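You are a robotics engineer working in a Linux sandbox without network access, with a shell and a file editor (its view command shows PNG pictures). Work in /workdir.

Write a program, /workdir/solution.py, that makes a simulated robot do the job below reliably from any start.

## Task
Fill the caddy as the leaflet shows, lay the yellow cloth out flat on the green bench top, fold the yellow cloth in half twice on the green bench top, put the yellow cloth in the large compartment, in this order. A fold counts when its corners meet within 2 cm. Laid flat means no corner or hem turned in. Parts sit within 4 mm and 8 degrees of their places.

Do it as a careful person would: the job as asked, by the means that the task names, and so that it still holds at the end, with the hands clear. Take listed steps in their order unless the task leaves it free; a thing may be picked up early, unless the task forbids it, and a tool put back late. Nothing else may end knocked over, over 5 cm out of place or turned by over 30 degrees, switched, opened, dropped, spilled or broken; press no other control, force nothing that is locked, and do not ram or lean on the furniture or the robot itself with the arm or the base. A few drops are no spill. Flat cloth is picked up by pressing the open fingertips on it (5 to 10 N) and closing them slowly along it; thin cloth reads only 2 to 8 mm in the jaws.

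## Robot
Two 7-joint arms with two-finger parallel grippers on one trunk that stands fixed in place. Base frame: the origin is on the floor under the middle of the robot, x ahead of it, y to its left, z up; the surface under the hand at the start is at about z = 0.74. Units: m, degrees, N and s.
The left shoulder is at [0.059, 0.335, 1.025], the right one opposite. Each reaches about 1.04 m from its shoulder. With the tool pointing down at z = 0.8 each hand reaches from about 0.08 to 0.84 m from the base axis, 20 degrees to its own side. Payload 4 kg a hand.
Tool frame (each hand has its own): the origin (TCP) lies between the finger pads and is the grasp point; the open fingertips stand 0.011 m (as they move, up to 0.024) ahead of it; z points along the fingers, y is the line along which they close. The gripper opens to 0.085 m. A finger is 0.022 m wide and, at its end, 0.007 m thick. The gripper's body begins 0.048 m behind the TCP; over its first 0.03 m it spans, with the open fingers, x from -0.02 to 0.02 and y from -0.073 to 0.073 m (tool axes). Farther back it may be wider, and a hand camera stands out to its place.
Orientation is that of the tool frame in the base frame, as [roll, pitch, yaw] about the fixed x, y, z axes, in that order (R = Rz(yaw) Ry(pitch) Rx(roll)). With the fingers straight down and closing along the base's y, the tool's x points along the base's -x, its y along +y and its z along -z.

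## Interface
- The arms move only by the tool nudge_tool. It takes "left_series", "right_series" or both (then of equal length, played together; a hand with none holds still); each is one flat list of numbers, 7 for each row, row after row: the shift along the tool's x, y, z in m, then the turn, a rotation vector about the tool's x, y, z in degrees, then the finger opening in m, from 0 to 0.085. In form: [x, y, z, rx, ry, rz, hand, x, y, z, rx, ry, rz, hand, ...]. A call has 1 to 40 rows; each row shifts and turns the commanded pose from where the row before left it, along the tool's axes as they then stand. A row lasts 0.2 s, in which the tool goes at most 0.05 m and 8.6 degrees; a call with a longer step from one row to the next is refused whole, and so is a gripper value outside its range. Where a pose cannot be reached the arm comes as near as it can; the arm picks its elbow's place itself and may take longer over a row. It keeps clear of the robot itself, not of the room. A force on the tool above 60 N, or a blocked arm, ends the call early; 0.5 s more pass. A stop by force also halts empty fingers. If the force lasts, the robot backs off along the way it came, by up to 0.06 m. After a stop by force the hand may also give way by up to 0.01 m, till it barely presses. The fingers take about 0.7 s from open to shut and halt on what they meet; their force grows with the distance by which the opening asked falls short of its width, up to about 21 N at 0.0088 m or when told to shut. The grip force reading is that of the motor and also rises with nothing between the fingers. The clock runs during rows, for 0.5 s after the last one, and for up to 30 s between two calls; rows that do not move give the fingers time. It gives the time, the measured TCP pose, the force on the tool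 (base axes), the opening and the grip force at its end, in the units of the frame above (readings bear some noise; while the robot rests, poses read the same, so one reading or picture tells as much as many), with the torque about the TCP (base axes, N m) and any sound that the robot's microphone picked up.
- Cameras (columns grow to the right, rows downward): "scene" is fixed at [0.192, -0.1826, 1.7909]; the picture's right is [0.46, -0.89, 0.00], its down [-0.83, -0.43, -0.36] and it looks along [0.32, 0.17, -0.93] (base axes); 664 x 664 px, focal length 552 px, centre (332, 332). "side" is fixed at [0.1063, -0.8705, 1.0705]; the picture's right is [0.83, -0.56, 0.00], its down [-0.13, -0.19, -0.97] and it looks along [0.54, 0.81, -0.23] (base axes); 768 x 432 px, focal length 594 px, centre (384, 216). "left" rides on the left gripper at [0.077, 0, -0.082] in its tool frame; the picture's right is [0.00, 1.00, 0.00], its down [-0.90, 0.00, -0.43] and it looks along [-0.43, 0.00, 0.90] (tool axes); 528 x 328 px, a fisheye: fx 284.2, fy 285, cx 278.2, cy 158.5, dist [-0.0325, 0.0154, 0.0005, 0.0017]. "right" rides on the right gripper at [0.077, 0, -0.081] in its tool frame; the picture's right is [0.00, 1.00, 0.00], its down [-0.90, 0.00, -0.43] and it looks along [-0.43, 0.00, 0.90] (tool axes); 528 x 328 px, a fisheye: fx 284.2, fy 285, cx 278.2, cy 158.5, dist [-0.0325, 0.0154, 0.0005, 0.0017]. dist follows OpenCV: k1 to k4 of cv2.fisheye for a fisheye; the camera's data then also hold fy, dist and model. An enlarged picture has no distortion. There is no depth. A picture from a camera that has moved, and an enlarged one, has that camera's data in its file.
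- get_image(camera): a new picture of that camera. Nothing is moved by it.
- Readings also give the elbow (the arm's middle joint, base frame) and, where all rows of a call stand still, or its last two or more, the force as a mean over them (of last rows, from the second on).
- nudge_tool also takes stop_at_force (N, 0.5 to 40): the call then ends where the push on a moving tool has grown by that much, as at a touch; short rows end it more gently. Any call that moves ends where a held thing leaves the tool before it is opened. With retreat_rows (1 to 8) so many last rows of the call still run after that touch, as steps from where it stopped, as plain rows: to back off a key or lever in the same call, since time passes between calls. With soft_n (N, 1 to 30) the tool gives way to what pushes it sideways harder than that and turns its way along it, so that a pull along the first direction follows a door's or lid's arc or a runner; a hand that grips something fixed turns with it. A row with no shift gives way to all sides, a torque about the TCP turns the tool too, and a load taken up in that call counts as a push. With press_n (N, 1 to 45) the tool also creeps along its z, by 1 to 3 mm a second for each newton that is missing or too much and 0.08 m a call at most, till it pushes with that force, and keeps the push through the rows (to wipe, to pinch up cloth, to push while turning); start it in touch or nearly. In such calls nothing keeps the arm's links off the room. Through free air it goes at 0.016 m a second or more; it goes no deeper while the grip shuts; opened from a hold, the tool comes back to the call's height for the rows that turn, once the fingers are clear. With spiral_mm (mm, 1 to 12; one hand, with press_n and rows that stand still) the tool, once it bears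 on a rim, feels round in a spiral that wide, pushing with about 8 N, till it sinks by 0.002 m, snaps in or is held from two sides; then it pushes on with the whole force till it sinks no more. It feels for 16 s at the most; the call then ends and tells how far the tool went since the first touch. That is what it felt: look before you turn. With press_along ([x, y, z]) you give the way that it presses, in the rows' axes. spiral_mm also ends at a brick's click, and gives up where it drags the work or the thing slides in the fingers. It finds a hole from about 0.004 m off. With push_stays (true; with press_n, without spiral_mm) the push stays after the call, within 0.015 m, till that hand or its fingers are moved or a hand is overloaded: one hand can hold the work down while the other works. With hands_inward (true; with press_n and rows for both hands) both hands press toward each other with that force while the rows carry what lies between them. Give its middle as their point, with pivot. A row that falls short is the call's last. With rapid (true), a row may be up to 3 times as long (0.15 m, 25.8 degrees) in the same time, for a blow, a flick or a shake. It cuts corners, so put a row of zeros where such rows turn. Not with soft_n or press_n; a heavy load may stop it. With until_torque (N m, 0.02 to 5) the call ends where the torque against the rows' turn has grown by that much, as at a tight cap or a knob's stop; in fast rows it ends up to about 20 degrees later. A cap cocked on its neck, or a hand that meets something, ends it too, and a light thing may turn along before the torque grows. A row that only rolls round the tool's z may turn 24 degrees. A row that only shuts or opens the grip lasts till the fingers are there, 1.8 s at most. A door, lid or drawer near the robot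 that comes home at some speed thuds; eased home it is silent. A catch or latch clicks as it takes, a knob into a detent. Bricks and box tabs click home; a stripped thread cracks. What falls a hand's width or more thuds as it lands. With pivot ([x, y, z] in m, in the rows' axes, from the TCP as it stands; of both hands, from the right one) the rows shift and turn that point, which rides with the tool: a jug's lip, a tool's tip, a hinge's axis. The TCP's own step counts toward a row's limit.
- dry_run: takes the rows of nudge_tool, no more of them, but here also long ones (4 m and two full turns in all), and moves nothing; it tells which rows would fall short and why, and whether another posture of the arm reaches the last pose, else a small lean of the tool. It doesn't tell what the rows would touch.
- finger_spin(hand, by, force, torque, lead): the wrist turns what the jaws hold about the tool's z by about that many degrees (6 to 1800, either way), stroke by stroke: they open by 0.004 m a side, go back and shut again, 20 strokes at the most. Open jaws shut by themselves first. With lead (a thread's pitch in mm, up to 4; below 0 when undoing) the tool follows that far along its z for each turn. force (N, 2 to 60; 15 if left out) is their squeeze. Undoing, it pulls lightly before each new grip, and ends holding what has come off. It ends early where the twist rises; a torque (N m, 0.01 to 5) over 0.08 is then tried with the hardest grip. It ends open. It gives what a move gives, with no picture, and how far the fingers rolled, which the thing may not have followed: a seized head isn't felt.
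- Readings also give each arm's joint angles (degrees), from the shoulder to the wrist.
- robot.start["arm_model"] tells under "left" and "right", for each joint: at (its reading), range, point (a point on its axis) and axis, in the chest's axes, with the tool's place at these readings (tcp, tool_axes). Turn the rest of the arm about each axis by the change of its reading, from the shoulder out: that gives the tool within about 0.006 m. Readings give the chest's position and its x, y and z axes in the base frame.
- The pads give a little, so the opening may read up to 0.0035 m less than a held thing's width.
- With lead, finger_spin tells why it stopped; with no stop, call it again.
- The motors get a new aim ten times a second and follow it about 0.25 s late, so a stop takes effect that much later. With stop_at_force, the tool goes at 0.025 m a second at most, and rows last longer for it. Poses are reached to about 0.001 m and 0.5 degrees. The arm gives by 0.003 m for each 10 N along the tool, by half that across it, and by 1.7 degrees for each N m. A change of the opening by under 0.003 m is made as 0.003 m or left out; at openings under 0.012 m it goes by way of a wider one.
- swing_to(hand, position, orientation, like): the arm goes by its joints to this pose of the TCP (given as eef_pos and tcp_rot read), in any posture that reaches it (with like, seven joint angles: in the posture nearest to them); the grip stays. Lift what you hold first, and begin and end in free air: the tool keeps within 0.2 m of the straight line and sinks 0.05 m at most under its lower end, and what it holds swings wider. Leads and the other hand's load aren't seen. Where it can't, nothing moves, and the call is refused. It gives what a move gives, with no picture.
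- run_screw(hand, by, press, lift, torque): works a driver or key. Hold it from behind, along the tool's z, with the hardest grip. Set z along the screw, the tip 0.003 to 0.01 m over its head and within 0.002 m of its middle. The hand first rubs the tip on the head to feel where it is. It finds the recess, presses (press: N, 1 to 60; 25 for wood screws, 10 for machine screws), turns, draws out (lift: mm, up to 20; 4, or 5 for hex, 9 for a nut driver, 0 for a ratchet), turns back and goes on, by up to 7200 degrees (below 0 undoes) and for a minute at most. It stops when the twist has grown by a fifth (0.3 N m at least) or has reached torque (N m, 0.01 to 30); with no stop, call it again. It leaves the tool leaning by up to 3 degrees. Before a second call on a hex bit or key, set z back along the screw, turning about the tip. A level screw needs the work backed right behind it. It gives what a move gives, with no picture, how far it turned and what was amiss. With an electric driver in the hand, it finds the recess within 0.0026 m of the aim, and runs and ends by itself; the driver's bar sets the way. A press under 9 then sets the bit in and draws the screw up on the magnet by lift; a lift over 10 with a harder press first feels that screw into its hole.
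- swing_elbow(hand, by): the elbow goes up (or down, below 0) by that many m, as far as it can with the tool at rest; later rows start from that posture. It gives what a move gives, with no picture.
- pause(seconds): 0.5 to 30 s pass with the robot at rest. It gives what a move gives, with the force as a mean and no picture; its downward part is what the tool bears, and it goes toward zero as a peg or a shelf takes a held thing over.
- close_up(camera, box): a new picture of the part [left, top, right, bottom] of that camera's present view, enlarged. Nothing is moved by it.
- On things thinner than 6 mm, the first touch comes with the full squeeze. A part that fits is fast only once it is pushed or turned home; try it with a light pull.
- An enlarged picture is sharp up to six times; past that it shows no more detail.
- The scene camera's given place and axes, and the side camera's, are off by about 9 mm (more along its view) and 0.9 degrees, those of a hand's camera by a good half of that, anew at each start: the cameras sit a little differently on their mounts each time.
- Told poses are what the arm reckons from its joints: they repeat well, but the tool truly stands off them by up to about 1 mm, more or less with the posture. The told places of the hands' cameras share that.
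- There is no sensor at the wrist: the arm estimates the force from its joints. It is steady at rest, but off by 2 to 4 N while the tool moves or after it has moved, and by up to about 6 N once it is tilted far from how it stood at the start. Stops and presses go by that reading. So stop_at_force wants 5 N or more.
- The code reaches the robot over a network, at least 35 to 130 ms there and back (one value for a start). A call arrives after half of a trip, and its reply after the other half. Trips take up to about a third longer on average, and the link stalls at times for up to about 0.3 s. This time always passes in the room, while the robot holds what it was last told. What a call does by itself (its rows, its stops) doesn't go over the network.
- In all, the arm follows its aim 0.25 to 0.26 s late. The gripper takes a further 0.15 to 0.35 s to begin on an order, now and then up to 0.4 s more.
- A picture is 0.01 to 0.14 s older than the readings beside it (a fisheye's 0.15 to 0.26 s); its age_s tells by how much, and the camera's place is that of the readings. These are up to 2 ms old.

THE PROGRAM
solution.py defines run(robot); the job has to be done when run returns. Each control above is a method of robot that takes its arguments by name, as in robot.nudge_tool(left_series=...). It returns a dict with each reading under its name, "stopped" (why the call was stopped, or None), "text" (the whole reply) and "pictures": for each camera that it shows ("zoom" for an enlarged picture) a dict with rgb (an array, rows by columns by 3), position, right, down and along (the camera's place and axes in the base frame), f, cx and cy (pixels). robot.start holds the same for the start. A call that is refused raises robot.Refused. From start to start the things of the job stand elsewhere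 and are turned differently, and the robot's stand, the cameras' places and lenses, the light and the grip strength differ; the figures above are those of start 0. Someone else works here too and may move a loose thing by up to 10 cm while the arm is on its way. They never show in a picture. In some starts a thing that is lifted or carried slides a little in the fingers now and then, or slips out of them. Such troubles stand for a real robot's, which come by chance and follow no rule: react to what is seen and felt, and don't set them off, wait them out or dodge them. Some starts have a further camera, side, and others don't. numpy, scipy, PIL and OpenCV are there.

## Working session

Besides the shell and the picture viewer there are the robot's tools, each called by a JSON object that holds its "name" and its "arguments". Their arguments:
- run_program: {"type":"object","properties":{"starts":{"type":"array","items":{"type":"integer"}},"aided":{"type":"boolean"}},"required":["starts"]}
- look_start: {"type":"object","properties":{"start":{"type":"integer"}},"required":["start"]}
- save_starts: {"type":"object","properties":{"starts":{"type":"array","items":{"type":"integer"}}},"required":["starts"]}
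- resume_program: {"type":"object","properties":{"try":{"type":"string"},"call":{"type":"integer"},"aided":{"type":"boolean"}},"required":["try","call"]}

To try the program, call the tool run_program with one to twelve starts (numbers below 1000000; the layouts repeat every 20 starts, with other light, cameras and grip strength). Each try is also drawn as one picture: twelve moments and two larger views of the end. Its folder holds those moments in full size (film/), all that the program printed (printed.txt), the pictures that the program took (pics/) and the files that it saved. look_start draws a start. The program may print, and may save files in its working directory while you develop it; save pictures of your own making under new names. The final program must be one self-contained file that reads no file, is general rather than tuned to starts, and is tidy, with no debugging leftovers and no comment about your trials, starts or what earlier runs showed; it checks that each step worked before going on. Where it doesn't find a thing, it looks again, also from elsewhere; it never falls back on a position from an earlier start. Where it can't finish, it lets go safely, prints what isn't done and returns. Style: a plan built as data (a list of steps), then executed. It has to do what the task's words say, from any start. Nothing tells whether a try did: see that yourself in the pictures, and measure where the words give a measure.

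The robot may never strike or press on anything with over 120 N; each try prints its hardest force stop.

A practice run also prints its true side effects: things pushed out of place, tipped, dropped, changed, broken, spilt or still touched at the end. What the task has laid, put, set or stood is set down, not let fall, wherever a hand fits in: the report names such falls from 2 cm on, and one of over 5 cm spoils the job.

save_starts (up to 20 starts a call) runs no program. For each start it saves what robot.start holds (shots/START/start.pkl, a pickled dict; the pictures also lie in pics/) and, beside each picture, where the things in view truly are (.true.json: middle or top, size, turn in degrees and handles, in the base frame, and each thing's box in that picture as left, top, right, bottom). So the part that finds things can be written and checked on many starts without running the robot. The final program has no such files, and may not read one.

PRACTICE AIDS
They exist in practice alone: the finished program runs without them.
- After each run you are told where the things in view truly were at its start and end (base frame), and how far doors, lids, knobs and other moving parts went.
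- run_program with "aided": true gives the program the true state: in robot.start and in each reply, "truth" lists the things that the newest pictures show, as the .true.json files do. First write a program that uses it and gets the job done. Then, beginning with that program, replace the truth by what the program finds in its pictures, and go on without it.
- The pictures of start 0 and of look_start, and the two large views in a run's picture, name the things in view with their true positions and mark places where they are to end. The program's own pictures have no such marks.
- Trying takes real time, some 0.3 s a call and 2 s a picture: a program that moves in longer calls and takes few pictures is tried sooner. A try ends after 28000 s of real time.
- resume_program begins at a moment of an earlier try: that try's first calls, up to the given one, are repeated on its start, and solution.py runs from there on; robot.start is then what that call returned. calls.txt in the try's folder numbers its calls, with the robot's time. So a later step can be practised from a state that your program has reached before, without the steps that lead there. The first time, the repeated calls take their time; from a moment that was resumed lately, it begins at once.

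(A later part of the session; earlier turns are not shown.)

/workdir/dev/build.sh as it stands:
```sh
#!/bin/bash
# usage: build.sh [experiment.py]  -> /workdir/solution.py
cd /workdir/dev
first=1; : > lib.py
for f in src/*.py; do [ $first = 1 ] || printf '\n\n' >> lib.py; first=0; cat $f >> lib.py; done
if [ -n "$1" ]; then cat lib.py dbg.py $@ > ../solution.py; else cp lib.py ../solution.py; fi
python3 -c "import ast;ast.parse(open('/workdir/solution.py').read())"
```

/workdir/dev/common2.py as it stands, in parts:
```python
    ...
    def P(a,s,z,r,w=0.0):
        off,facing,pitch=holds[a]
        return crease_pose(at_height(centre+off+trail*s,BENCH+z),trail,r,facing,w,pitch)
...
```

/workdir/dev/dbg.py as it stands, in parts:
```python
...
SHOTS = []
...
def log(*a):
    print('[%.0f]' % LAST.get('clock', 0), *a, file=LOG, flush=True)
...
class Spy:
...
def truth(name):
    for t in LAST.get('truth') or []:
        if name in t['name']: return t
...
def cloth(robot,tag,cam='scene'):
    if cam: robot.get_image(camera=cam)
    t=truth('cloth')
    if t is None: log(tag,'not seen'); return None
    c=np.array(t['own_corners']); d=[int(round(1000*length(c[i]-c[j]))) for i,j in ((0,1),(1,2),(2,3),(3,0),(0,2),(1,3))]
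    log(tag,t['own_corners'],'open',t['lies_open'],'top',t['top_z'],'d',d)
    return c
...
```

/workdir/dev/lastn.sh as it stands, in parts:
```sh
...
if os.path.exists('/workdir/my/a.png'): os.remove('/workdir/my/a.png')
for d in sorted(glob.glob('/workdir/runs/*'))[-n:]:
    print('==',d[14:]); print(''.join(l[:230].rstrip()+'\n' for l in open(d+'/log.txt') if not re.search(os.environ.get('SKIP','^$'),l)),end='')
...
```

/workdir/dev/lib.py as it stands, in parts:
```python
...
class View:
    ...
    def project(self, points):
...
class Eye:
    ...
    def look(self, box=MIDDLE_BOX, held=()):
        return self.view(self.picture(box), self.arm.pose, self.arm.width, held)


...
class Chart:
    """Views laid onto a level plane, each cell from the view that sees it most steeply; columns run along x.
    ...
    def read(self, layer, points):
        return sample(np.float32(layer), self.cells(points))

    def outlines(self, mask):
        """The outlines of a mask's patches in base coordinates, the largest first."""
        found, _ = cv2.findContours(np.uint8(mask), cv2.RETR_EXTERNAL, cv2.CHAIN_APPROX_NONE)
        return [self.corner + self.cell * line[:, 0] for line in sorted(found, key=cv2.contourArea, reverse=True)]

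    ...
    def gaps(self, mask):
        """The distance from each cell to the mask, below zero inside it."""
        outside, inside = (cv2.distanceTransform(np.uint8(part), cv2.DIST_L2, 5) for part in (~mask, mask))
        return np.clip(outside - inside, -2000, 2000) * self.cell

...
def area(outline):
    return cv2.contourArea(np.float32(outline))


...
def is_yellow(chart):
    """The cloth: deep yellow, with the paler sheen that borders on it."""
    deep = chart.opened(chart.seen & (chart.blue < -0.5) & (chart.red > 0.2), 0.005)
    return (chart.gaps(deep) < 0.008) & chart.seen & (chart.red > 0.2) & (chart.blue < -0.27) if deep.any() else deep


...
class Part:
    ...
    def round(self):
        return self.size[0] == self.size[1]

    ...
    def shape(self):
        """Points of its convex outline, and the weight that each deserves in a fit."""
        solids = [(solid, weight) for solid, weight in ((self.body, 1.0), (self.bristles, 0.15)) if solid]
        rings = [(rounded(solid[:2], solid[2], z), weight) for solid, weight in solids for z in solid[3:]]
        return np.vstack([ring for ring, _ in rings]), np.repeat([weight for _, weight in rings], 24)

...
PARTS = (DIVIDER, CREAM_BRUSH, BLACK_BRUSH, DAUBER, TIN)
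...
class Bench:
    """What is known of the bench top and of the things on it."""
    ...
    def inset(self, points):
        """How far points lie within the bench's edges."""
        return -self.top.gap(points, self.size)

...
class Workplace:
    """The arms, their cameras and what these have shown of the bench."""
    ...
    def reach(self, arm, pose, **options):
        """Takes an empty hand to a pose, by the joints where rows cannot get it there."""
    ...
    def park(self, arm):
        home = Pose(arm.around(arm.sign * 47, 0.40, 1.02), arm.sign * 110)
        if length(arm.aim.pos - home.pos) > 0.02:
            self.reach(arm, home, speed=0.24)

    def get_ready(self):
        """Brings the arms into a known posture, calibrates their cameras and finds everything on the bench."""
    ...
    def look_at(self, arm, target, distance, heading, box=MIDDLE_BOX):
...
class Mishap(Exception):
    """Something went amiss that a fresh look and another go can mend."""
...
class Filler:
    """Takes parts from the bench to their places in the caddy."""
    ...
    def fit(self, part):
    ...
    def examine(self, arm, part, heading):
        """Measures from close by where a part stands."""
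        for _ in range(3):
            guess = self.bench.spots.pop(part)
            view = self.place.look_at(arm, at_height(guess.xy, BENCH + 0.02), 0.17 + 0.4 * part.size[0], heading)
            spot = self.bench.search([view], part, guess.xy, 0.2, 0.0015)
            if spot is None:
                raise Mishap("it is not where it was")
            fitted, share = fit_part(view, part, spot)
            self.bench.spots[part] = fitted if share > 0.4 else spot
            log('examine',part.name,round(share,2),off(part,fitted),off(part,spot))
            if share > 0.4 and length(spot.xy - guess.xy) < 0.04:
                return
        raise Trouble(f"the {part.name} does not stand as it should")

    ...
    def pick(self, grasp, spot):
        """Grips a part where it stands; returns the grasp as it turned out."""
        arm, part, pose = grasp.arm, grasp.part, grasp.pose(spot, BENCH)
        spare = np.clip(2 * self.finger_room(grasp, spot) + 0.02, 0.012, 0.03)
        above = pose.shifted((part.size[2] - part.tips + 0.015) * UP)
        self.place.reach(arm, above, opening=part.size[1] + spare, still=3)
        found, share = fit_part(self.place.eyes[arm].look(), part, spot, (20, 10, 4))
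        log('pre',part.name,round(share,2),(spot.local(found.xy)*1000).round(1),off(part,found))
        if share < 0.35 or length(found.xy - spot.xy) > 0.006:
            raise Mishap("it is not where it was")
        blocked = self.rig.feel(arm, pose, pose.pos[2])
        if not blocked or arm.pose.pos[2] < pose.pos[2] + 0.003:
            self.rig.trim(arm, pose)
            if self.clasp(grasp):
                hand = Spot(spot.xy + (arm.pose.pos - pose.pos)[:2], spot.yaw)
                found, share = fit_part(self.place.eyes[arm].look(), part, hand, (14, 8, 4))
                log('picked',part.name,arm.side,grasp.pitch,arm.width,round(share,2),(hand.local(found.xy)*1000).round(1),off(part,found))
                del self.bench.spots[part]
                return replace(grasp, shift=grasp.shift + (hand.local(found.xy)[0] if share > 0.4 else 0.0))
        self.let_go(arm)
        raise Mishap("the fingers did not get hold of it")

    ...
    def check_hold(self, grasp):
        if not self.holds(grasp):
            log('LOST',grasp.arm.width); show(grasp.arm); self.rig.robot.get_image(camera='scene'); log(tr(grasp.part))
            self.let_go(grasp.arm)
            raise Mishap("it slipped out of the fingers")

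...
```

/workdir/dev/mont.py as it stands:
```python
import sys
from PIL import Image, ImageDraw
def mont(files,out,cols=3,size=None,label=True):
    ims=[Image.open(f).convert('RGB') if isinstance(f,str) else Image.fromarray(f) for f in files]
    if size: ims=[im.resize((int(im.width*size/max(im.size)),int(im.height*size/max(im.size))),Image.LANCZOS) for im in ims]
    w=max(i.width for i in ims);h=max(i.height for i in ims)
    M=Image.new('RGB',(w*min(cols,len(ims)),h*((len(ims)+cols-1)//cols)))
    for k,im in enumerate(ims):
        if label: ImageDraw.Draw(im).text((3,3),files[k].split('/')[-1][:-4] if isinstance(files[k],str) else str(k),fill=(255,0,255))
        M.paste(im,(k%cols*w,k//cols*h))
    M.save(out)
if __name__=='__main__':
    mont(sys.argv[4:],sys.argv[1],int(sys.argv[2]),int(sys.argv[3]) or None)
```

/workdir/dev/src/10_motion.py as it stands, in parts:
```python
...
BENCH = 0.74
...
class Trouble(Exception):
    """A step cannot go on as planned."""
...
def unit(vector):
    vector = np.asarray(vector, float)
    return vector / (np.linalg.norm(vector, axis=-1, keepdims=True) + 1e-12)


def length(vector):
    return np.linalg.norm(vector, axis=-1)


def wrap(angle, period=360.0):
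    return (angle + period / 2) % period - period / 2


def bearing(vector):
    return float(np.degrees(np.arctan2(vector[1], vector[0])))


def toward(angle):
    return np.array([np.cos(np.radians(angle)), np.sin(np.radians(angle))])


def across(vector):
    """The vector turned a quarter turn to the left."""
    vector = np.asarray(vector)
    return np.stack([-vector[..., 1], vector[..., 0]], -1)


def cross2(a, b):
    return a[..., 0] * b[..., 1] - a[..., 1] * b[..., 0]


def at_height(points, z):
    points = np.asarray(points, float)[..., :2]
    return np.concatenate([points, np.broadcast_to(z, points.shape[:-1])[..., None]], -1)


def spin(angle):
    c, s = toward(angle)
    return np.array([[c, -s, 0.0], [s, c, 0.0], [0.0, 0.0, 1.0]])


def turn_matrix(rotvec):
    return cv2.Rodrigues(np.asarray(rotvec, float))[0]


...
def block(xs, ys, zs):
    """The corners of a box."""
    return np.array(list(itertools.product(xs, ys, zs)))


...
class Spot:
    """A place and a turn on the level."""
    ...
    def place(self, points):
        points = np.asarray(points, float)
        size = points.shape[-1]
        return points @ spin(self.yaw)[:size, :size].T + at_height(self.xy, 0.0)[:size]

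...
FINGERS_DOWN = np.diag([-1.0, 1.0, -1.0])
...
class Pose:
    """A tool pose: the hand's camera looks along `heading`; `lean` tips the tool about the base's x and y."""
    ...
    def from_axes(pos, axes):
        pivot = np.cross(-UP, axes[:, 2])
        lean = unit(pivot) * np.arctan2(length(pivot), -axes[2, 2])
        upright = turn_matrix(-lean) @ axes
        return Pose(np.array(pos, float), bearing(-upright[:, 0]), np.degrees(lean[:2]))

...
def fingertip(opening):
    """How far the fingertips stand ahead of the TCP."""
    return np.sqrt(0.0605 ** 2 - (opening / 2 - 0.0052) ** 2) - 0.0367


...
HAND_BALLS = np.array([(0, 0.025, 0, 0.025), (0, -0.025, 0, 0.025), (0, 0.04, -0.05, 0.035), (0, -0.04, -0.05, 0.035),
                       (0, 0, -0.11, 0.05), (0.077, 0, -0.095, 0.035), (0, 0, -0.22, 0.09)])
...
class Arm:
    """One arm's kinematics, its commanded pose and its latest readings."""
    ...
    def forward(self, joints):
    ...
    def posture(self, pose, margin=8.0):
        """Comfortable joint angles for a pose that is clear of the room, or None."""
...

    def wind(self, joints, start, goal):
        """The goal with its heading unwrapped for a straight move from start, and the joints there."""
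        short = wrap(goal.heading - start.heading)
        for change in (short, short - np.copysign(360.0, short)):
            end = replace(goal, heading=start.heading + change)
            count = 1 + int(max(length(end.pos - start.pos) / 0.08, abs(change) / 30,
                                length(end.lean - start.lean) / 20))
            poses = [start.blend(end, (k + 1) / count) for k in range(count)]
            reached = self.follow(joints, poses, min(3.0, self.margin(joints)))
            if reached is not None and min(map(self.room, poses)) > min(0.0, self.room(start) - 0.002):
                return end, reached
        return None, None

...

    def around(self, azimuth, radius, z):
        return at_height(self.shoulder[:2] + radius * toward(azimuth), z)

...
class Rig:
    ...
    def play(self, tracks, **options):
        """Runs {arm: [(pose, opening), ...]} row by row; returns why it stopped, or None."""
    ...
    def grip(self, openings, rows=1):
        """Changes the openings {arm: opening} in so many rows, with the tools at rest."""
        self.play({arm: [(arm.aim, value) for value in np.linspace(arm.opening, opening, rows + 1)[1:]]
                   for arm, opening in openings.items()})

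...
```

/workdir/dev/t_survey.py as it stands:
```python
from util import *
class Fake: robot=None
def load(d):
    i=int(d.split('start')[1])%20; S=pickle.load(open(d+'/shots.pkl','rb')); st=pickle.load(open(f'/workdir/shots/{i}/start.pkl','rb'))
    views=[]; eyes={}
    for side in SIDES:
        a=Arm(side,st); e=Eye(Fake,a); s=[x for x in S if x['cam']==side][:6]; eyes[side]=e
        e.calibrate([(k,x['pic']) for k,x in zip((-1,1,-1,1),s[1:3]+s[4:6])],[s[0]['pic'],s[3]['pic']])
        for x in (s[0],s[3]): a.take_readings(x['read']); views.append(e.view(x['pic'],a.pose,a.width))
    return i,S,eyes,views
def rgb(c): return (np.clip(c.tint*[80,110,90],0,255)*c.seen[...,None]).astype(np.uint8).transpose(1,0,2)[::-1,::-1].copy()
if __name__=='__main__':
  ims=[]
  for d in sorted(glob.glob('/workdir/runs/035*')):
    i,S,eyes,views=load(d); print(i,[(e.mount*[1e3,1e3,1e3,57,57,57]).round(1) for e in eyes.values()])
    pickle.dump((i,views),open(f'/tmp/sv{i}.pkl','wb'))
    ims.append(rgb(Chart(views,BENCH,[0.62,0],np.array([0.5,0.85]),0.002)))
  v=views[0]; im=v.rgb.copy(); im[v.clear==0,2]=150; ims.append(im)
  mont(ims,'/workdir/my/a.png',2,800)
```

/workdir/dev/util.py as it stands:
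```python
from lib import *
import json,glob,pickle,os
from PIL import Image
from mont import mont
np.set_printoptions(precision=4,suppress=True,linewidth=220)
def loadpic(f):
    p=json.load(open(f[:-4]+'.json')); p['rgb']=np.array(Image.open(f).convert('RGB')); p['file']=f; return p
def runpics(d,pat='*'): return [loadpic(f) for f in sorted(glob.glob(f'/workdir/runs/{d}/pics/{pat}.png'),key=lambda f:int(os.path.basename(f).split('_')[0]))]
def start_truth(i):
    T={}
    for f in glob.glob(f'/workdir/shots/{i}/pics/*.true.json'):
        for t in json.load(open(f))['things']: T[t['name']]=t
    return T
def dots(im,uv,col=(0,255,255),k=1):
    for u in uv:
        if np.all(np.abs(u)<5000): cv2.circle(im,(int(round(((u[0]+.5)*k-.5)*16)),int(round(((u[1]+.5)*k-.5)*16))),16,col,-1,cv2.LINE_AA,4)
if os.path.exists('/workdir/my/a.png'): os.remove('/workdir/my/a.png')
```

```bash
cd /workdir/dev; cat > src/70_sheet.py <<'E'
# ---------------------------------------------------------------- the cloth as it is seen

CLOTH_SIDE = 0.293
STEP = 0.001


@dataclass(frozen=True)
class Corner:
    """A point of the outline; `trust` runs from 0 for a blunt bend to 1 for a crisp right angle."""
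    index: int
    tip: np.ndarray
    inward: np.ndarray
    trust: float


class Sheet:
    """The cloth's outline, as points one STEP apart that run anticlockwise."""

    def __init__(self, chart, line):
        self.chart = chart
        line = ndimage.gaussian_filter1d(line, 1.2, axis=0, mode="wrap")
        line = line if np.sum(cross2(line, np.roll(line, -1, 0))) > 0 else line[::-1]
        run = np.concatenate([[0.0], np.cumsum(length(np.diff(line, axis=0)))])
        self.line = np.stack([np.interp(np.arange(0, run[-1], STEP), run, values) for values in line.T], -1)
        self.cover = area(self.line) / CLOTH_SIDE ** 2
        centre, size, yaw = cv2.minAreaRect(np.float32(self.line))
        self.spot = Spot(np.array(centre), yaw if size[0] >= size[1] else yaw + 90)
        self.size = np.array([max(size), min(size)])
        self.unseen = self.line[chart.read(chart.gaps(~chart.seen), self.line) < 0.003]
        self.corners = self.find_corners()

    def stretch(self, index, first, last):
        """The points from `first` to `last` metres along the outline, counted from an index."""
        steps = np.linspace(first, last, int(abs(last - first) / STEP) + 1) / STEP
        return self.line[(index + np.int32(np.round(steps))) % len(self.line)]

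    def angles(self, reach):
        """The inner angle at each point, taken this far to both sides."""
        ahead, behind = (np.roll(self.line, way * int(reach / STEP), 0) - self.line for way in (-1, 1))
        return np.degrees(np.arctan2(cross2(ahead, behind), np.sum(ahead * behind, -1))) % 360

    def find_corners(self):
        near, far = self.angles(0.009), self.angles(0.028)
        sharp = near + far
        peaks = np.flatnonzero((sharp == ndimage.minimum_filter1d(sharp, 41, mode="wrap")) & (far < 145))
        corners = []
        for index in peaks:
            sides = [self.stretch(index, way * 0.004, way * 0.03) for way in (1, -1)]
            inward = unit(sum(unit(side[-1] - side[0]) for side in sides))
            trust = np.exp(-0.5 * (((far[index] - 93) / 16) ** 2 + ((near[index] - 100) / 20) ** 2))
            corners.append(Corner(index, self.line[index] - 0.0015 * inward, inward, float(trust)))
        return corners

    def straight(self, corner, way, slack=0.006):
        """How far the outline runs straight from a corner."""
        points = self.stretch(corner.index, 0.0, way * 1.1 * CLOTH_SIDE) - self.line[corner.index]
        for count in range(20, len(points), 3):
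            if np.abs(cross2(points[:count], unit(points[count]))).max() > slack:
                break
        bend = np.argmax(np.abs(cross2(points[:count], unit(points[count]))))
        return STEP * (bend if bend > count - 40 else count - 20)

    def square(self):
        """The four outermost corners in order, or None if the outline is not that of an opened cloth."""
        rays = [toward(self.spot.yaw + turn) for turn in (45, 135, 225, 315)]
        if self.cover < 0.88 or len(self.corners) < 4:
            return None
        return [max(self.corners, key=lambda corner: corner.tip @ ray) for ray in rays]

    def flaw(self):
        """How far the outline is at worst from that of the flat cloth."""
        return float(np.abs(self.spot.gap(self.line, (CLOTH_SIDE, CLOTH_SIDE))).max())
E
cat > src/75_holds.py <<'E'
# ---------------------------------------------------------------- holding and laying cloth

def nod(angle):
    return turn_matrix(np.radians([0.0, angle, 0.0]))


@dataclass(frozen=True)
class Nip:
    """Where cloth is pinched up: the fingers meet at `point`, closing along `inward`, toward the cloth's body.

    With `still` at 1 the inner finger rests and the outer one goes the whole `span`; at 0 both go alike.
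    In the air `inward` is turned by `slant` from the way that the cloth hangs.
    """
    point: np.ndarray
    inward: np.ndarray
    slant: float = 0.0
    span: float = 0.044
    still: float = 1.0

    @staticmethod
    def at_edge(edge, inward, slant=0.0):
        return Nip(edge + 0.058 * inward, inward, slant)


@dataclass(frozen=True)
class Hold:
    """A hand at a Nip; `facing` (1 or -1) picks the side that its camera is on, `pitch` leans it that way."""
    arm: Arm
    nip: Nip
    facing: int
    pitch: float

    def pose(self, point, height, turn, opening):
        axes = turn @ spin(90 * self.facing) @ nod(self.pitch) @ FINGERS_DOWN
        height += 0.008 * abs(toward(self.pitch)[1])
        return Pose.from_axes(at_height(point, BENCH + height) - fingertip(opening) * axes[:, 2], axes)

    def on_bench(self, height, opening=0.0, roll=0.0):
        nip = self.nip
        point = nip.point - nip.inward * nip.still * opening / 2
        return self.pose(point, height, spin(bearing(nip.inward)) @ nod(-roll), opening)

    def in_lane(self, lane, offset, stage, opening=0.0):
        back, aside, height, sag, roll = stage
        turn = spin(lane.yaw) @ nod(sag) @ spin(self.nip.slant) @ nod(-roll)
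        return self.pose(lane.place([back, aside + offset]), height, turn, opening)


@dataclass(frozen=True)
class Lay:
    """How hanging cloth is laid in a lane, a Spot at the hands' last place that points along the trailing cloth."""
    hang: float             # length of what hangs from the fingers
    width: float
    drag: float             # how far the hem is drawn over the bench as the cloth comes down
    roll: float             # how far the fingers lean in the end
    low: float              # their height then
    sway: float = 0.0       # a last drag to one side and back, which draws out pleats

    @property
    def course(self):
        """Stages: distance back along the lane, distance aside, height, slope of the cloth, lean of the fingers on it."""
        last = 0.6 * self.sway
        run = self.hang + self.drag
        stages = [(last + run, 0, self.hang + 0.02, 65, 90), (last + 0.45 * run, 0, 0.5 * self.hang, 40, 57 + self.roll / 2),
                  (last, 0, self.low, 0, self.roll)]
        return stages + [(share * last, aside * self.sway, self.low, 0, self.roll)
                         for share, aside in ((0.67, 0.7), (0.25, -0.7), (0, 0)) if self.sway]

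    @property
    def parting(self):
        return [(-0.03, 0, 0.045, 0, self.roll), (-0.035, 0, 0.11, 0, self.roll / 2)]

    def ground(self):
        """Points round where the cloth will rest, and round all that it and the hands sweep."""
        def rim(front, back, half):
            share = np.linspace(0, 1, 7)
            return np.array([(front + s * (back - front), y) for s in share for y in (-half, half)]
                            + [(x, half * (2 * s - 1)) for s in share[1:-1] for x in (front, back)])
        return (rim(-0.04, self.hang, self.width / 2),
                rim(-0.04 - 0.002 * self.roll, self.course[0][0], self.width / 2 + 0.7 * self.sway))


@dataclass(frozen=True)
class Move:
    """Cloth taken up by one or two Holds, `gap` apart with the first on the lane's left, and laid in a lane."""
    holds: tuple
    gap: float
    lay: Lay
    lane: Spot

    def poses(self, stage, opening=0.0):
        return {hold.arm: hold.in_lane(self.lane, side * self.gap / 2, stage, opening)
                for hold, side in zip(self.holds, (1, -1))}

    def rising(self):
        """Poses from the pinch up to the head of the lane."""
        lifted = {hold.arm: hold.on_bench(0.05, roll=0) for hold in self.holds}
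        head, lay = self.lay.course[0], self.lay
        first, last = np.mean([hold.nip.point for hold in self.holds], 0), self.lane.place(head[:2])
        chord = self.holds[0].nip.point - self.holds[-1].nip.point
        yaw = bearing(-across(chord) if len(self.holds) > 1 else self.holds[0].nip.inward)
        midway = Spot(first + 0.5 * (last - first), yaw + 0.5 * wrap(self.lane.yaw - yaw))
        return [lifted, replace(self, lane=midway).poses((0, 0, 0.8 * lay.hang + 0.03, 70, 75)), self.poses(head)]

    def keys(self):
        return self.rising() + [self.poses(stage) for stage in self.lay.course[1:] + self.lay.parting]


def arms_gap(postures):
    """The least distance between two arms' forearms and hands, given {arm: joints}."""
    bodies = []
    for arm, joints in postures.items():
        tip, axes, points, _ = arm.forward(joints)
        wrist = tip - arm.links[2] * axes[:, 2]
        centres = np.vstack([tip + HAND_BALLS[:, :3] @ axes.T, np.linspace(wrist, points[3], 6)])
        bodies.append((centres, np.concatenate([np.minimum(HAND_BALLS[:, 3], 0.06), np.full(6, 0.065)])))
    (ones, radii), (others, more) = bodies
    return float(np.min(length(ones[:, None] - others) - radii[:, None] - more))


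class Planner:
    """Finds hands and lanes for cloth."""

    PITCHES = (0, 10, -10, 20, -20)

    def __init__(self, place):
        self.place, self.bench = place, place.bench

    def room(self, points):
        return self.bench.room(points, but=self.bench.cloth)

    def holds(self, arm, nip):
        """The Holds that an arm can take at a Nip, with their postures, the plainest first."""
        fingers = nip.point + np.outer([-nip.span * (1 + nip.still) / 2, nip.span * (1 - nip.still) / 2], nip.inward)
        if min(self.room(fingers).min() - 0.02, self.bench.inset(fingers).min() - 0.005) < 0:
            return []
        holds = (Hold(arm, nip, facing, pitch) for pitch in self.PITCHES for facing in (1, -1))
        return [(hold, joints) for hold in holds if (joints := arm.posture(hold.on_bench(0.0))) is not None]

    def crews(self, nips):
        """Ways to share Nips out among the hands: each a list of (Hold, posture), the plainest first."""
        crews = []
        for arms in itertools.permutations(self.place.arms, len(nips)):
            for crew in itertools.product(*(self.holds(arm, nip) for arm, nip in zip(arms, nips))):
                gap = arms_gap({hold.arm: joints for hold, joints in crew}) if len(crew) > 1 else 1.0
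                if gap > 0.005:
                    twist = sum(abs(np.degrees(joints[6])) for _, joints in crew)
                    crews.append((sum(abs(hold.pitch) for hold, _ in crew) + twist / 40 - 200 * min(gap, 0.05), crew))
        return [crew for _, crew in sorted(crews, key=lambda pair: pair[0])]

    def lanes(self, holds, gap, lay, yaws, home):
        """Lanes with room for a Lay, within the arms' reach and near `home`, the best first, each with its cost."""
        grid = block(np.arange(0.2, 0.86, 0.02), np.arange(-0.4, 0.66, 0.03), [0.0])[:, :2]
        rest, sweep = lay.ground()
        lanes = []
        for yaw, cost in yaws:
            turned = Move(holds, gap, lay, Spot(np.zeros(2), yaw))
            resting, swept = (grid[:, None] + turned.lane.place(points) for points in (rest, sweep))
            room = np.minimum(self.room(swept).min(1), self.bench.inset(resting).min(1))
            spare = np.min([arm.spare_reach(at_height(grid, 0.0) + pose.pos - arm.links[2] * pose.axes[:, 2])
                            for stage in lay.course + lay.parting for arm, pose in turned.poses(stage).items()], 0)
            cost += length(resting.mean(1) - home) + 4 * np.maximum(0.04 - room, 0) + 4 * np.maximum(0.04 - spare, 0)
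            lanes += [(cost[k], Spot(grid[k], yaw)) for k in np.flatnonzero((room > 0.005) & (spare > 0.01))]
        return sorted(lanes, key=lambda pair: pair[0])

    def feasible(self, move, crew):
        state = {hold.arm: (hold.on_bench(0.0), joints) for hold, joints in crew}
        for poses in move.keys():
            for arm, goal in poses.items():
                state[arm] = arm.wind(state[arm][1], state[arm][0], goal, short=True)
                if state[arm][0] is None or arm.posture(goal, 5) is None:
                    return False
            if len(crew) > 1 and arms_gap({arm: joints for arm, (_, joints) in state.items()}) < 0.0:
                return False
        return True

    def move(self, nips, gap, lay, home, turn_cost=0.002):
        """The best Move for these Nips, or None."""
        options = []
        for rank, crew in enumerate(self.crews(nips)[:6]):
            holds = tuple(hold for hold, _ in crew)
            if len(holds) > 1:
                yaws = [(turn + 90 - 90 * holds[0].arm.sign, turn_cost * abs(turn)) for turn in range(-48, 49, 12)]
            else:
                yaws = [(yaw, abs(wrap(yaw - bearing(nips[0].inward))) / 3000) for yaw in range(0, 360, 15)]
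            lanes = self.lanes(holds, gap, lay, yaws, home)
            options += [(cost + 0.03 * rank, Move(holds, gap, lay, lane), crew) for cost, lane in lanes[:8] + lanes[8:200:12]]
        options.sort(key=lambda option: option[0])
        return next((move for _, move, crew in options if self.feasible(move, crew)), None)
E
python3 - <<'E'
import re
p='/workdir/dev/src/10_motion.py'; s=open(p).read()
s=s.replace('''    def wind(self, joints, start, goal):
        """The goal with its heading unwrapped for a straight move from start, and the joints there."""
        short = wrap(goal.heading - start.heading)
        for change in (short, short - np.copysign(360.0, short)):''','''    def wind(self, joints, start, goal, short=False):
        """The goal with its heading unwrapped for a straight move from start, and the joints there."""
        least = wrap(goal.heading - start.heading)
        for change in (least,) if short else (least, least - np.copysign(360.0, least)):''')
s=s.replace('''    def around(self, azimuth''','''    def spare_reach(self, wrists):
        """How far places of the wrist lie within its reach."""
        distance = length(wrists - self.shoulder)
        return np.minimum(self.links[:2].sum() - distance, distance - 0.36)

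    def around(self, azimuth''')
open(p,'w').write(s)
E
./build.sh; cat > t9.py <<'E'
from t_survey import *
st=pickle.load(open('/workdir/shots/0/start.pkl','rb')); a=Arm('left',st); print(a.links,np.degrees(a.limits).round(),a.shoulder)
E
python3 t9.py; ls ../runs | grep -E "^03[678]" | tr '\n' ' '
```

```text
[0.4207 0.3144 0.3095] [[-175.  175.]
 [-126.  126.]
 [-175.  175.]
 [   2.  145.]
 [-175.  175.]
 [-117.  117.]
 [-175.  175.]] [0.06   0.3298 1.0248]
036_start0 036_start1 036_start10 036_start11 036_start2 036_start3 036_start4 036_start5 036_start6 036_start7 036_start8 036_start9 037_start12 037_start13 037_start14 037_start15 037_start2 037_start5 037_start6 037_start8 038_start10 038_start13 038_start14 038_start16 038_start17 038_start18 038_start19 
```

```bash
cd /workdir/dev; sed -i 's/distance - 0.36)/distance - 0.29)/' src/10_motion.py; cat > src/80_cloth.py <<'E'
# ---------------------------------------------------------------- spreading, folding and stowing the cloth

TRAIL = Lay(hang=0.35, width=0.2, drag=0.05, roll=25, low=0.01, sway=0.03)
SPREAD = Lay(hang=0.255, width=CLOTH_SIDE, drag=0.03, roll=18, low=0.008, sway=0.05)
OPEN_OUT = replace(SPREAD, hang=0.29)
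FIRST_FOLD = Lay(hang=0.125, width=CLOTH_SIDE, drag=0.045, roll=38, low=0.013)
SECOND_FOLD = Lay(hang=0.13, width=CLOTH_SIDE / 2, drag=0.04, roll=38, low=0.016)
CORNER_GAP = CLOTH_SIDE - 2 * 0.041


class Folder:
    """Spreads the cloth, folds it and puts it into the caddy."""

    GOES = 12

    def __init__(self, place):
        self.place, self.rig, self.bench = place, place.rig, place.bench
        self.planner = Planner(place)
        self.home = self.find_home()
        chart = self.bench.cloth.chart
        self.where = Spot(np.median(chart.points[self.bench.cloth.gap(chart.points) < 0], axis=0), 90.0)

    def find_home(self):
        """The middle of the roomiest place on the bench that is handy for both arms."""
        grid = block(np.arange(0.35, 0.7, 0.01), np.arange(-0.2, 0.4, 0.01), [0.0])[:, :2]
        room = np.minimum(self.planner.room(grid), self.bench.inset(grid))
        return grid[np.argmin(length(grid - (0.5, 0.05)) + 3 * np.maximum(0.22 - room, 0))]

    # ---- looking

    def see(self):
        """The cloth as it lies now."""
        arm = self.rig.left if self.where.xy[1] > -0.05 else self.rig.right
        heading = min((self.where.yaw + 90, self.where.yaw - 90), key=lambda h: abs(wrap(h - arm.aim.heading)))
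        views, target = [], self.where.xy
        for _ in range(4):
            views.append(self.place.look_at(arm, at_height(target, BENCH), 0.46, heading, None))
            sheet = self.sheet(views, 0.45, 0.002)
            if sheet is None:
                raise Mishap("it is not where it was")
            pixels = views[-1].project(at_height(sheet.line, BENCH))
            box = np.clip([pixels.min(0) - 16, pixels.max(0) + 16], 0, views[-1].rgb.shape[1::-1])
            views[-1:] = [self.place.eyes[arm].look(box.ravel()), views[-1]]
            self.where = sheet.spot
            if not len(sheet.unseen):
                break
            target = (sheet.spot.xy + sheet.unseen.mean(0)) / 2
        return self.sheet(views, 0.26, 0.001)

    def sheet(self, views, reach, cell):
        chart = Chart(views, BENCH + 0.003, self.where.xy, reach, cell)
        lines = chart.outlines(is_yellow(chart))
        return Sheet(chart, lines[0]) if lines and area(lines[0]) > 0.004 else None

    # ---- handling

    def come_over(self, holds, openings):
        """Brings the hands over their Nips."""
        for arm in self.place.arms:
            if arm not in openings:
                self.place.park(arm)
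        for hold in sorted(holds, key=lambda hold: -length(hold.arm.aim.pos[:2] - hold.nip.point))[::-1]:
            self.place.reach(hold.arm, hold.on_bench(0.06, openings[hold.arm]), opening=openings[hold.arm], speed=0.24)

    def stroke(self, holds, openings, newtons, roll=0.0):
        """Presses the fingertips on the cloth and runs them through these openings."""
        self.rig.move({hold.arm: [hold.on_bench(0.006, openings[0], roll)] for hold in holds}, speed=0.15)
        asked = [openings[0]] * 3 + list(openings) + [openings[-1]] * 2
        reached = [openings[0]] * 5 + list(openings)
        self.rig.play({hold.arm: [(hold.on_bench(0.006, now, roll), next_) for now, next_ in zip(reached, asked)]
                       for hold in holds}, press_n=newtons)

    @staticmethod
    def holding(move):
        return all(0.0009 < hold.arm.width < 0.02 for hold in move.holds)

    def run(self, *keys, **options):
        return self.rig.move({arm: [poses[arm] for poses in keys] for arm in keys[0]}, **options)

    def take(self, move):
        """Pinches the cloth up and lifts it a little."""
        span = move.holds[0].nip.span
        self.come_over(move.holds, {hold.arm: span for hold in move.holds})
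        self.stroke(move.holds, np.linspace(span, 0.0, int(span / 0.0065) + 2), 8)
        log('pinched',[h.arm.width for h in move.holds])
        self.run(move.rising()[0], speed=0.1)
        log('lifted',[h.arm.width for h in move.holds])
        if not self.holding(move):
            self.run({hold.arm: hold.on_bench(0.012) for hold in move.holds}, speed=0.1)
            self.rig.grip({hold.arm: 0.024 for hold in move.holds}, 2)
            self.run({hold.arm: hold.on_bench(0.08) for hold in move.holds})
            raise Mishap("the fingers did not get hold of it")

    def tauten(self, move, gap):
        """Draws the hands apart till the cloth is taut, to this gap at most; returns the Move with the gap reached."""
        head = move.lay.course[0]
        stopped=self.run(replace(move, gap=gap).poses(head), speed=0.03, stop_at_force=6)
        tips = [hold.arm.pose.pos + fingertip(0.0) * hold.arm.pose.axes[:, 2] for hold in move.holds]
        log('taut',bool(stopped),round(move.gap,3),round(length(tips[0]-tips[1]),3),[h.arm.force for h in move.holds])
        return replace(move, gap=min(length(tips[0] - tips[1]) - 0.004 * bool(stopped), gap))

    def lay(self, move):
        """Lays the hanging cloth along its lane and lets go of it."""
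        lay = move.lay
        self.run(*map(move.poses, lay.course), speed=0.1, still=1)
        log('laid',[h.arm.width for h in move.holds],[h.arm.force for h in move.holds])
        held, (back, aside, low, sag, roll) = self.holding(move), lay.course[-1]
        keys = [move.poses((back, aside, low + 0.35 * now, sag, roll), now) for now in (0, 0, 0.008, 0.016, 0.024)]
        self.rig.play({arm: [(poses[arm], opening) for poses, opening in zip(keys, (0.008, 0.016, 0.024, 0.024, 0.024))]
                       for arm in keys[0]})
        self.run(*(move.poses(stage, 0.024) for stage in lay.parting), speed=0.1)
        self.where = Spot(move.lane.place([lay.hang / 2 - 0.01, 0.0]), move.lane.yaw + 90 * (lay.width > lay.hang))
        if not held:
            raise Mishap("it slipped out of the fingers")

    def perform(self, move, gap=None):
        log('move',[(h.arm.side,h.facing,h.pitch,h.nip.point.round(3).tolist()) for h in move.holds],round(move.gap,3),move.lane)
        MOVES.append((len(SHOTS),[(h.nip.point,h.nip.inward) for h in move.holds],move.lane.xy,move.lane.yaw))
        self.take(move)
        self.run(*move.rising()[1:], speed=0.15, still=2)
        if gap is not None and gap > move.gap:
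            move = self.tauten(move, gap)
        cloth(self.rig.robot,'hang')
        self.lay(move)

    # ---- spreading

    def pairs(self, sheet):
        """Pairs of Nips worth lifting the cloth by: (worth, left Nip, right Nip, whether a hem joins them)."""
        corners = [corner for corner in sheet.corners if corner.trust > 0.15]
        for one, other in itertools.permutations(corners, 2):
            chord = one.tip - other.tip
            body = unit(-across(chord))
            if (sheet.line.mean(0) - one.tip) @ body > 0 and 0.17 < length(chord) < CLOTH_SIDE + 0.012:
                square = min(one.inward @ unit(body - unit(chord)), other.inward @ unit(body + unit(chord)))
                joined = square > 0.94 and length(chord) > 0.255
                worth = np.sqrt(one.trust * other.trust) * (1.0 + length(chord) if joined else 0.6)
                yield worth, Nip.at_edge(one.tip, one.inward, -45), Nip.at_edge(other.tip, other.inward, 45), False
        for corner, way in itertools.product(corners, (1, -1)):
            run = min(sheet.straight(corner, way) - 0.015, 0.25)
            if run > 0.13:
                edge = sheet.stretch(corner.index, way * (run - 0.015), way * (run + 0.005))
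                nips = (Nip.at_edge(corner.tip, corner.inward, -45 * -way),
                        Nip.at_edge(edge[-6], way * across(unit(edge[-1] - edge[0]))))
                yield (corner.trust * run / CLOTH_SIDE, *nips[::-way], True)

    def open_out(self, sheet):
        """Lifts the cloth by the most promising places and lays it out again."""
        pairs = sorted(self.pairs(sheet), key=lambda pair: -pair[0]) if sheet.cover > 0.33 else []
        log('pairs',[(round(p[0],2),p[3]) for p in pairs])
        for worth, left, right, hem in pairs:
            gap = min(length(left.point - right.point), CORNER_GAP)
            lay = SPREAD if worth > 0.8 else OPEN_OUT
            move = self.planner.move((left, right), gap, lay, self.home) if worth > 0.25 else None
            if move is not None:
                return self.perform(move, None if hem else CORNER_GAP + 0.004)
            log('no move for',round(worth,2))
        for nip in self.single_nips(sheet):
            move = self.planner.move((nip,), 0.0, TRAIL, self.home)
            if move is not None:
                return self.perform(move)
        raise Trouble("no hand can take the cloth up")

    def single_nips(self, sheet):
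        corners = sorted(sheet.corners, key=lambda corner: -corner.trust)
        mode = np.random.randint(3) if sheet.cover < 0.33 else 0
        log('mode',mode)
        if mode == 1:
            yield Nip(sheet.line.mean(0), toward(sheet.spot.yaw + 90), span=0.05, still=0.0)
        if mode == 2:
            for way in (90,-90):
                inward = toward(sheet.spot.yaw + way)
                side = sheet.line[(sheet.line - sheet.spot.xy) @ inward < 0]
                yield Nip.at_edge(side[np.argmin(np.abs(cross2(side - sheet.spot.xy, inward)))], inward)
        for corner in corners:
            run, way = max((sheet.straight(corner, way) - 0.015, way) for way in (1, -1))
            if run > 0.08 and sheet.cover > 0.33 and corner.trust>0.3:
                edge = sheet.stretch(corner.index, way * (run - 0.015), way * (run + 0.005))
                yield Nip.at_edge(edge[-6], way * across(unit(edge[-1] - edge[0])))
            yield Nip.at_edge(corner.tip, corner.inward)

    def smooth(self, corners):
        """Strokes corners outward, which flattens the ridges that pinches leave."""
        nips = [Nip(corner.tip + 0.062 * corner.inward, corner.inward, span=0.08) for corner in corners]
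        crews = self.planner.crews(nips)
        for crew in crews[:1] or [crew for nip in nips for crew in self.planner.crews([nip])[:1]]:
            holds = [hold for hold, _ in crew]
            self.come_over(holds, {hold.arm: 0.0 for hold in holds})
            self.stroke(holds, np.linspace(0.0, 0.08, 11), 6, roll=-2.0)
            self.run({hold.arm: hold.on_bench(0.06, 0.08) for hold in holds})

    def spread(self):
        smoothed = False
        for _ in range(self.GOES):
            try:
                sheet = self.see()
                note(self,sheet)
                if sheet.flaw() < 0.006:
                    return sheet
                corners = sheet.square()
                if corners and not smoothed:
                    inset = lambda corner: sheet.spot.gap(corner.tip, sheet.size) + 0 * corner.trust
                    corners.sort(key=lambda corner: length(corner.tip - sheet.line.mean(0)))
                    log('smooth',[round(length(corner.tip - sheet.line.mean(0)),3) for corner in corners])
                    self.smooth(corners[:2])
                    smoothed = True
                else:
                    smoothed = False
                    self.open_out(sheet)
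            except Mishap as mishap:
                print(f"cloth: {mishap}")
                log('MISHAP',mishap)
        raise Trouble("the cloth does not come to lie flat")

    # ---- folding

    def fold(self, sheet, lay, hands):
        """Pinches the cloth up along its middle and lays it down doubled."""
        options = []
        for turn in (0, 180, 90, 270) if hands == 2 else (0, 180):
            trail, gap = toward(sheet.spot.yaw + turn), (hands - 1) * (CLOTH_SIDE - 0.037)
            nips = [Nip(sheet.spot.xy + side * gap / 2 * across(trail), trail, span=0.07, still=0.0) for side in (1, -1)]
            move = self.planner.move(nips[:hands], gap * 1.023, lay, self.home)
            if move is not None:
                options.append(move)
        if not options:
            raise Trouble("the hands cannot reach the cloth's middle")
        self.perform(min(options, key=lambda move: sum(abs(hold.pitch) for hold in move.holds)
                         + abs(wrap(move.lane.yaw - bearing(move.holds[0].nip.inward))) / 10))
        sheet = self.see()
        note(self,sheet)
        return sheet
E
cat >> dbg.py <<'E'
MOVES=[]; SHEETS=[]
def note(f,s):
    c=cloth(f.rig.robot,'SEE cover %.2f size %s flaw %.3f trust %s unseen %d'%(s.cover,(s.size*1000).round(),s.flaw(),[round(k.trust,2) for k in s.corners],len(s.unseen)),None)
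    t=truth('cloth')
    SHEETS.append(dict(n=len(SHOTS),call=f.rig.robot.n,line=s.line,corner=s.chart.corner,cell=s.chart.cell,tint=np.float16(s.chart.tint),seen=s.chart.seen,truth=t,corners=[(k.tip,k.inward,k.trust) for k in s.corners]))
def save_shots():
    pickle.dump(SHOTS, open('shots.pkl', 'wb')); pickle.dump((SHEETS,MOVES),open('sheets.pkl','wb'))
E
cat > e13.py <<'E'
def run(robot):
  robot=Spy(robot)
  try:
    place=Workplace(robot); place.get_ready(); f=Filler(place)
    for p in PARTS: f.fit(p)
    log('FILLED',robot.n); del SHOTS[:]
    c=Folder(place); log('home',c.home); c.GOES=8
    s=c.spread(); s=c.fold(s,FIRST_FOLD,2); s=c.fold(s,SECOND_FOLD,1)
  except (Trouble,Mishap) as e: log('TROUBLE',e); print(e)
  except Exception as e:
    import traceback; log(traceback.format_exc())
  finally: save_shots()
E
./build.sh e13.py
cat > fake.py <<'E'
"""Offline: a Workplace with a kinematic fake robot, for the planner."""
from t_survey import *
import time,lib
def bench_of(i):
    f=f'/workdir/dev/cache/b{i}.pkl'
    if not os.path.exists(f):
        d=sorted(glob.glob(f'/workdir/runs/03[5678]_start{i}'))[-1]; _,S,eyes,views=load(d); b=Bench(views); b.spots={}
        os.makedirs('/workdir/dev/cache',exist_ok=True); pickle.dump(b,open(f,'wb'))
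    return pickle.load(open(f,'rb'))
class R:
    def __init__(s,i): s.start=pickle.load(open(f'/workdir/shots/{i}/start.pkl','rb'))
def place_of(i):
    p=Workplace(R(i)); p.bench=bench_of(i)
    for a in p.arms: a.room=p.bench.hand_room
    return p
E
cat > t10.py <<'E'
from fake import *
def sq(c,yaw):
    s=Spot(np.array(c),yaw); return s
for i in range(20):
    p=place_of(i); f=Folder(p); P=f.planner; out=[]
    def T(name,*a):
        t=time.time(); m=P.move(*a,f.home); out.append(f'{name}:'+('NONE' if m is None else '%.2f,%.2f,%d %s'%(*m.lane.xy,m.lane.yaw,''.join(h.arm.side[0]+str(h.pitch) for h in m.holds)))+' %.0fs'%(time.time()-t)); return m
    T('trail',(Nip.at_edge(f.where.xy-[0,0.1],np.array([0,1.])),),0.0,TRAIL)
    for yaw in (0,180):
        s=sq(f.home,yaw); h=0.1465
        nips=[Nip.at_edge(s.place([-h,k*h]),toward(yaw-45*k),-45*k) for k in (1,-1)]
        T('open%d'%yaw,nips,CORNER_GAP,OPEN_OUT)
    nips=[Nip(f.home+[0,k*0.128],np.array([1.,0]),span=0.07,still=0) for k in (1,-1)]
    T('f1',nips,0.262,FIRST_FOLD)
    print(i,f.home.round(2),f.where.xy.round(2),' | '.join(out),flush=True)
E
timeout 550 python3 t10.py
```

```text
0 [0.55 0.05] [0.66 0.25] trail:0.50,-0.07,75 l0 1s | open0:0.44,0.02,0 l0r0 1s | open180:0.64,0.02,180 r0l0 1s | f1:0.52,0.08,-36 l0r0 1s
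1 [0.5  0.19] [0.61 0.3 ] trail:0.50,0.11,90 l0 1s | open0:0.36,0.23,-12 l-10r0 1s | open180:0.60,0.17,168 r0l0 1s | f1:0.46,0.23,-48 l0r0 1s
2 [0.44 0.12] [0.5  0.28] trail:0.40,0.05,75 l0 1s | open0:0.32,0.35,-24 l0r0 1s | open180:0.54,0.17,180 r0l0 1s | f1:0.40,0.23,-48 l0r0 1s
3 [0.5  0.12] [0.61 0.24] trail:0.40,0.02,45 l0 1s | open0:0.38,0.29,-12 l0r0 1s | open180:0.60,0.11,180 r0l0 1s | f1:0.50,0.17,-36 l0r0 1s
4 [0.51 0.08] [0.64 0.32] trail:0.50,-0.01,75 l0 2s | open0:0.38,0.29,-12 l0r0 1s | open180:0.60,0.11,180 r0l0 1s | f1:0.48,0.14,-48 l0r0 1s
5 [0.47 0.07] [0.52 0.17] trail:0.36,-0.04,45 l0 3s | open0:0.36,0.23,-24 l0r0 1s | open180:0.54,0.08,180 r0l0 1s | f1:0.46,0.11,-48 l0r0 2s
6 [0.55 0.05] [0.67 0.17] trail:0.50,-0.04,75 l0 4s | open0:0.42,0.11,-12 l0r0 2s | open180:0.64,0.02,180 r0l0 1s | f1:0.52,0.08,-36 l0r0 2s
7 [0.55 0.23] [0.66 0.3 ] trail:0.60,0.17,105 l0 3s | open0:0.42,0.29,0 l0r0 2s | open180:0.64,0.26,180 r20l0 2s | f1:0.52,0.26,-24 l0r0 1s
8 [0.44 0.21] [0.54 0.32] trail:0.34,0.11,45 l0 4s | open0:0.32,0.35,-24 l0r0 2s | open180:0.54,0.20,180 r0l0 1s | f1:0.40,0.26,-48 l0r0 1s
9 [0.5  0.19] [0.64 0.32] trail:0.42,0.11,60 l0 3s | open0:0.38,0.29,-12 l0r0 2s | open180:0.62,0.17,168 r0l0 2s | f1:0.48,0.23,-36 l0r0 2s
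10 [0.55 0.08] [0.63 0.38] trail:0.50,-0.07,75 l0 2s | open0:0.40,0.32,0 l0r0 1s | open180:0.64,0.02,180 r0l0 1s | f1:0.52,0.11,-36 l0r0 1s
11 [0.42 0.05] [0.55 0.24] trail:0.38,-0.10,75 l0 1s | open0:0.32,0.35,-24 l0r0 1s | open180:0.50,0.14,180 r0l0 1s | f1:0.42,0.23,-48 l0r0 1s
12 [0.6  0.14] [0.75 0.36] trail:0.58,0.05,90 l0 2s | open0:0.46,0.14,0 l0r0 1s | open180:0.68,0.11,180 r10l10 1s | f1:0.56,0.17,-24 l0r0 1s
13 [0.52 0.14] [0.64 0.27] trail:0.52,0.05,90 l0 2s | open0:0.38,0.29,-12 l0r0 1s | open180:0.62,0.14,168 r0l0 1s | f1:0.50,0.17,-36 l0r0 1s
14 [0.55 0.12] [0.75 0.36] trail:0.50,0.05,75 l0 2s | open0:0.42,0.14,0 l-10r0 1s | open180:0.66,0.14,180 r10l0 1s | f1:0.52,0.14,-36 l0r0 1s
15 [0.6  0.05] [0.7  0.18] trail:0.54,-0.04,75 l0 2s | open0:0.44,0.02,0 l0r0 1s | open180:NONE 1s | f1:0.58,0.05,-12 l0r0 1s
16 [0.5  0.14] [0.64 0.32] trail:0.52,0.05,105 l0 2s | open0:0.38,0.29,-12 l0r0 1s | open180:0.62,0.14,168 r0l0 1s | f1:0.46,0.17,-48 l0r0 1s
17 [0.5  0.12] [0.64 0.32] trail:0.50,0.02,90 l0 2s | open0:0.36,0.32,-12 l0r0 1s | open180:0.60,0.11,180 r0l0 1s | f1:0.46,0.17,-48 l0r0 1s
18 [0.5  0.05] [0.61 0.24] trail:0.42,-0.07,60 l0 2s | open0:0.36,0.23,-24 l0r0 1s | open180:0.60,0.05,180 r0l0 1s | f1:0.46,0.08,-48 l0r0 1s
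19 [0.5  0.05] [0.65 0.32] trail:0.42,-0.07,60 l0 2s | open0:0.38,0.29,-12 l0r0 1s | open180:0.62,0.05,180 r0l0 1s | f1:0.48,0.08,-48 l0r0 1s
```

```bash
cd /workdir/dev; sed -i 's/-45 \* -way),/-45 * way),/; s/\*nips\[::-way\]/*nips[::way]/' src/80_cloth.py; sed -e '/for p in PARTS/d' e13.py > e14.py; ./build.sh e14.py; tail -1 ../runs/037_start8/calls.txt
cat > sheets.py <<'E'
"""sheets.py N cols size [first]: the charts of the newest N runs with true corners (cyan), found corners (red) and nips (blue)"""
from util import *
import sys
def draw(s,moves=(),tag=''):
    im=(np.clip(np.float32(s['tint'])*[80,110,90],0,255)*s['seen'][...,None]).astype(np.uint8).transpose(1,0,2)[::-1,::-1].copy()
    n=im.shape[0]; px=lambda p:tuple(int(round(v)) for v in (n-1-(np.array(p[:2])-s['corner'])[::-1]/s['cell']))
    if s['truth']:
        for k,c in enumerate(s['truth']['own_corners']):
            cv2.circle(im,px(c),9,(0,255,255),1); cv2.putText(im,str(k),tuple(np.add(px(c),9).tolist()),0,0.7,(0,255,255),2)
    for tip,inw,t in s['corners']:
        cv2.line(im,px(tip),px(tip-inw*(0.005+0.03*t)),(255,0,0),2)
    for m in moves:
        for p,d in m[1]: cv2.line(im,px(p),px(p-d*0.044),(0,0,255),3)
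    cv2.putText(im,tag,(50,25),0,0.8,(255,255,255),2)
    return im
if __name__=='__main__':
    ims=[]; runs=sorted(glob.glob('/workdir/runs/*'))[-int(sys.argv[1]):] if sys.argv[1].isdigit() else sorted(sum([glob.glob('/workdir/runs/'+a) for a in sys.argv[1].split(',')],[]))
    for d in runs:
        if not os.path.exists(d+'/sheets.pkl'): continue
        S,M=pickle.load(open(d+'/sheets.pkl','rb'))
        for k,s in list(enumerate(S))[:int(os.environ.get('KMAX',99))]:
            ims.append(draw(s,[m for m in M if m[0]==s['n']],f"s{d.split('start')[1]}.{k} c{s['call']} {s['truth'] and s['truth']['lies_open']}"))
    mont(ims[int(os.environ.get('FIRST',0)):][:int(os.environ.get('NMAX',48))],'/workdir/my/a.png',int(sys.argv[2]),int(sys.argv[3]))
E
```

```text
172 323.5 s nudge_tool
```

{"name": "resume_program", "arguments": {"try": "037_start8", "call": 172, "aided": true}}

```text
start 8: the program ran to its end; ended at 637 s after 118 calls; force stops 0; side effects: none; picture: runs/046_start8/film.png
truly, at the start (base frame, m): wooden caddy middle [0.454, -0.221, 0.755], turned -34.0 degrees; divider middle [0.306, 0.201, 0.758], turned -70.0 degrees; cream shoe brush middle [0.483, 0.067, 0.759], turned -59.0 degrees; black shoe brush middle [0.39, 0.103, 0.759], turned 93.0 degrees; round dauber middle [0.381, 0.452, 0.758], turned 146.0 degrees; red wax tin middle [0.56, 0.465, 0.752], turned -69.0 degrees; yellow cloth middle [0.538, 0.288, 0.759], its own corners [[0.518, 0.305, 0.741], [0.527, 0.179, 0.743], [0.654, 0.353, 0.749], [0.537, 0.409, 0.742]], 24% lying open; green bench top top [0.53, 0.0, 0.74], turned -90.0 degrees; large compartment top [0.486, -0.172, 0.746], turned -34.0 degrees; shoe care set leaflet middle [0.759,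 0.0, 0.873], turned -90.0 degrees
truly, at the end (base frame, m): wooden caddy middle [0.457, -0.211, 0.755], turned -34.0 degrees; divider middle [0.427, -0.254, 0.764], turned -34.0 degrees; cream shoe brush middle [0.383, -0.268, 0.765], turned -34.0 degrees; black shoe brush middle [0.355, -0.31, 0.765], turned 146.0 degrees; round dauber middle [0.463, -0.322, 0.764], turned 74.0 degrees; red wax tin middle [0.435, -0.363, 0.758], turned -122.0 degrees; yellow cloth middle [0.434, 0.349, 0.743], its own corners [[0.241, 0.357, 0.75], [0.424, 0.146, 0.752], [0.629, 0.345, 0.744], [0.433, 0.449, 0.742]], 89% lying open; green bench top top [0.53, 0.0, 0.74], turned -90.0 degrees; large compartment top [0.49, -0.162, 0.746], turned -34.0 degrees; shoe care set leaflet middle [0.759, 0.0, 0.873], turned -90.0 degrees
cloth: the fingers did not get hold of it
the cloth does not come to lie flat
```

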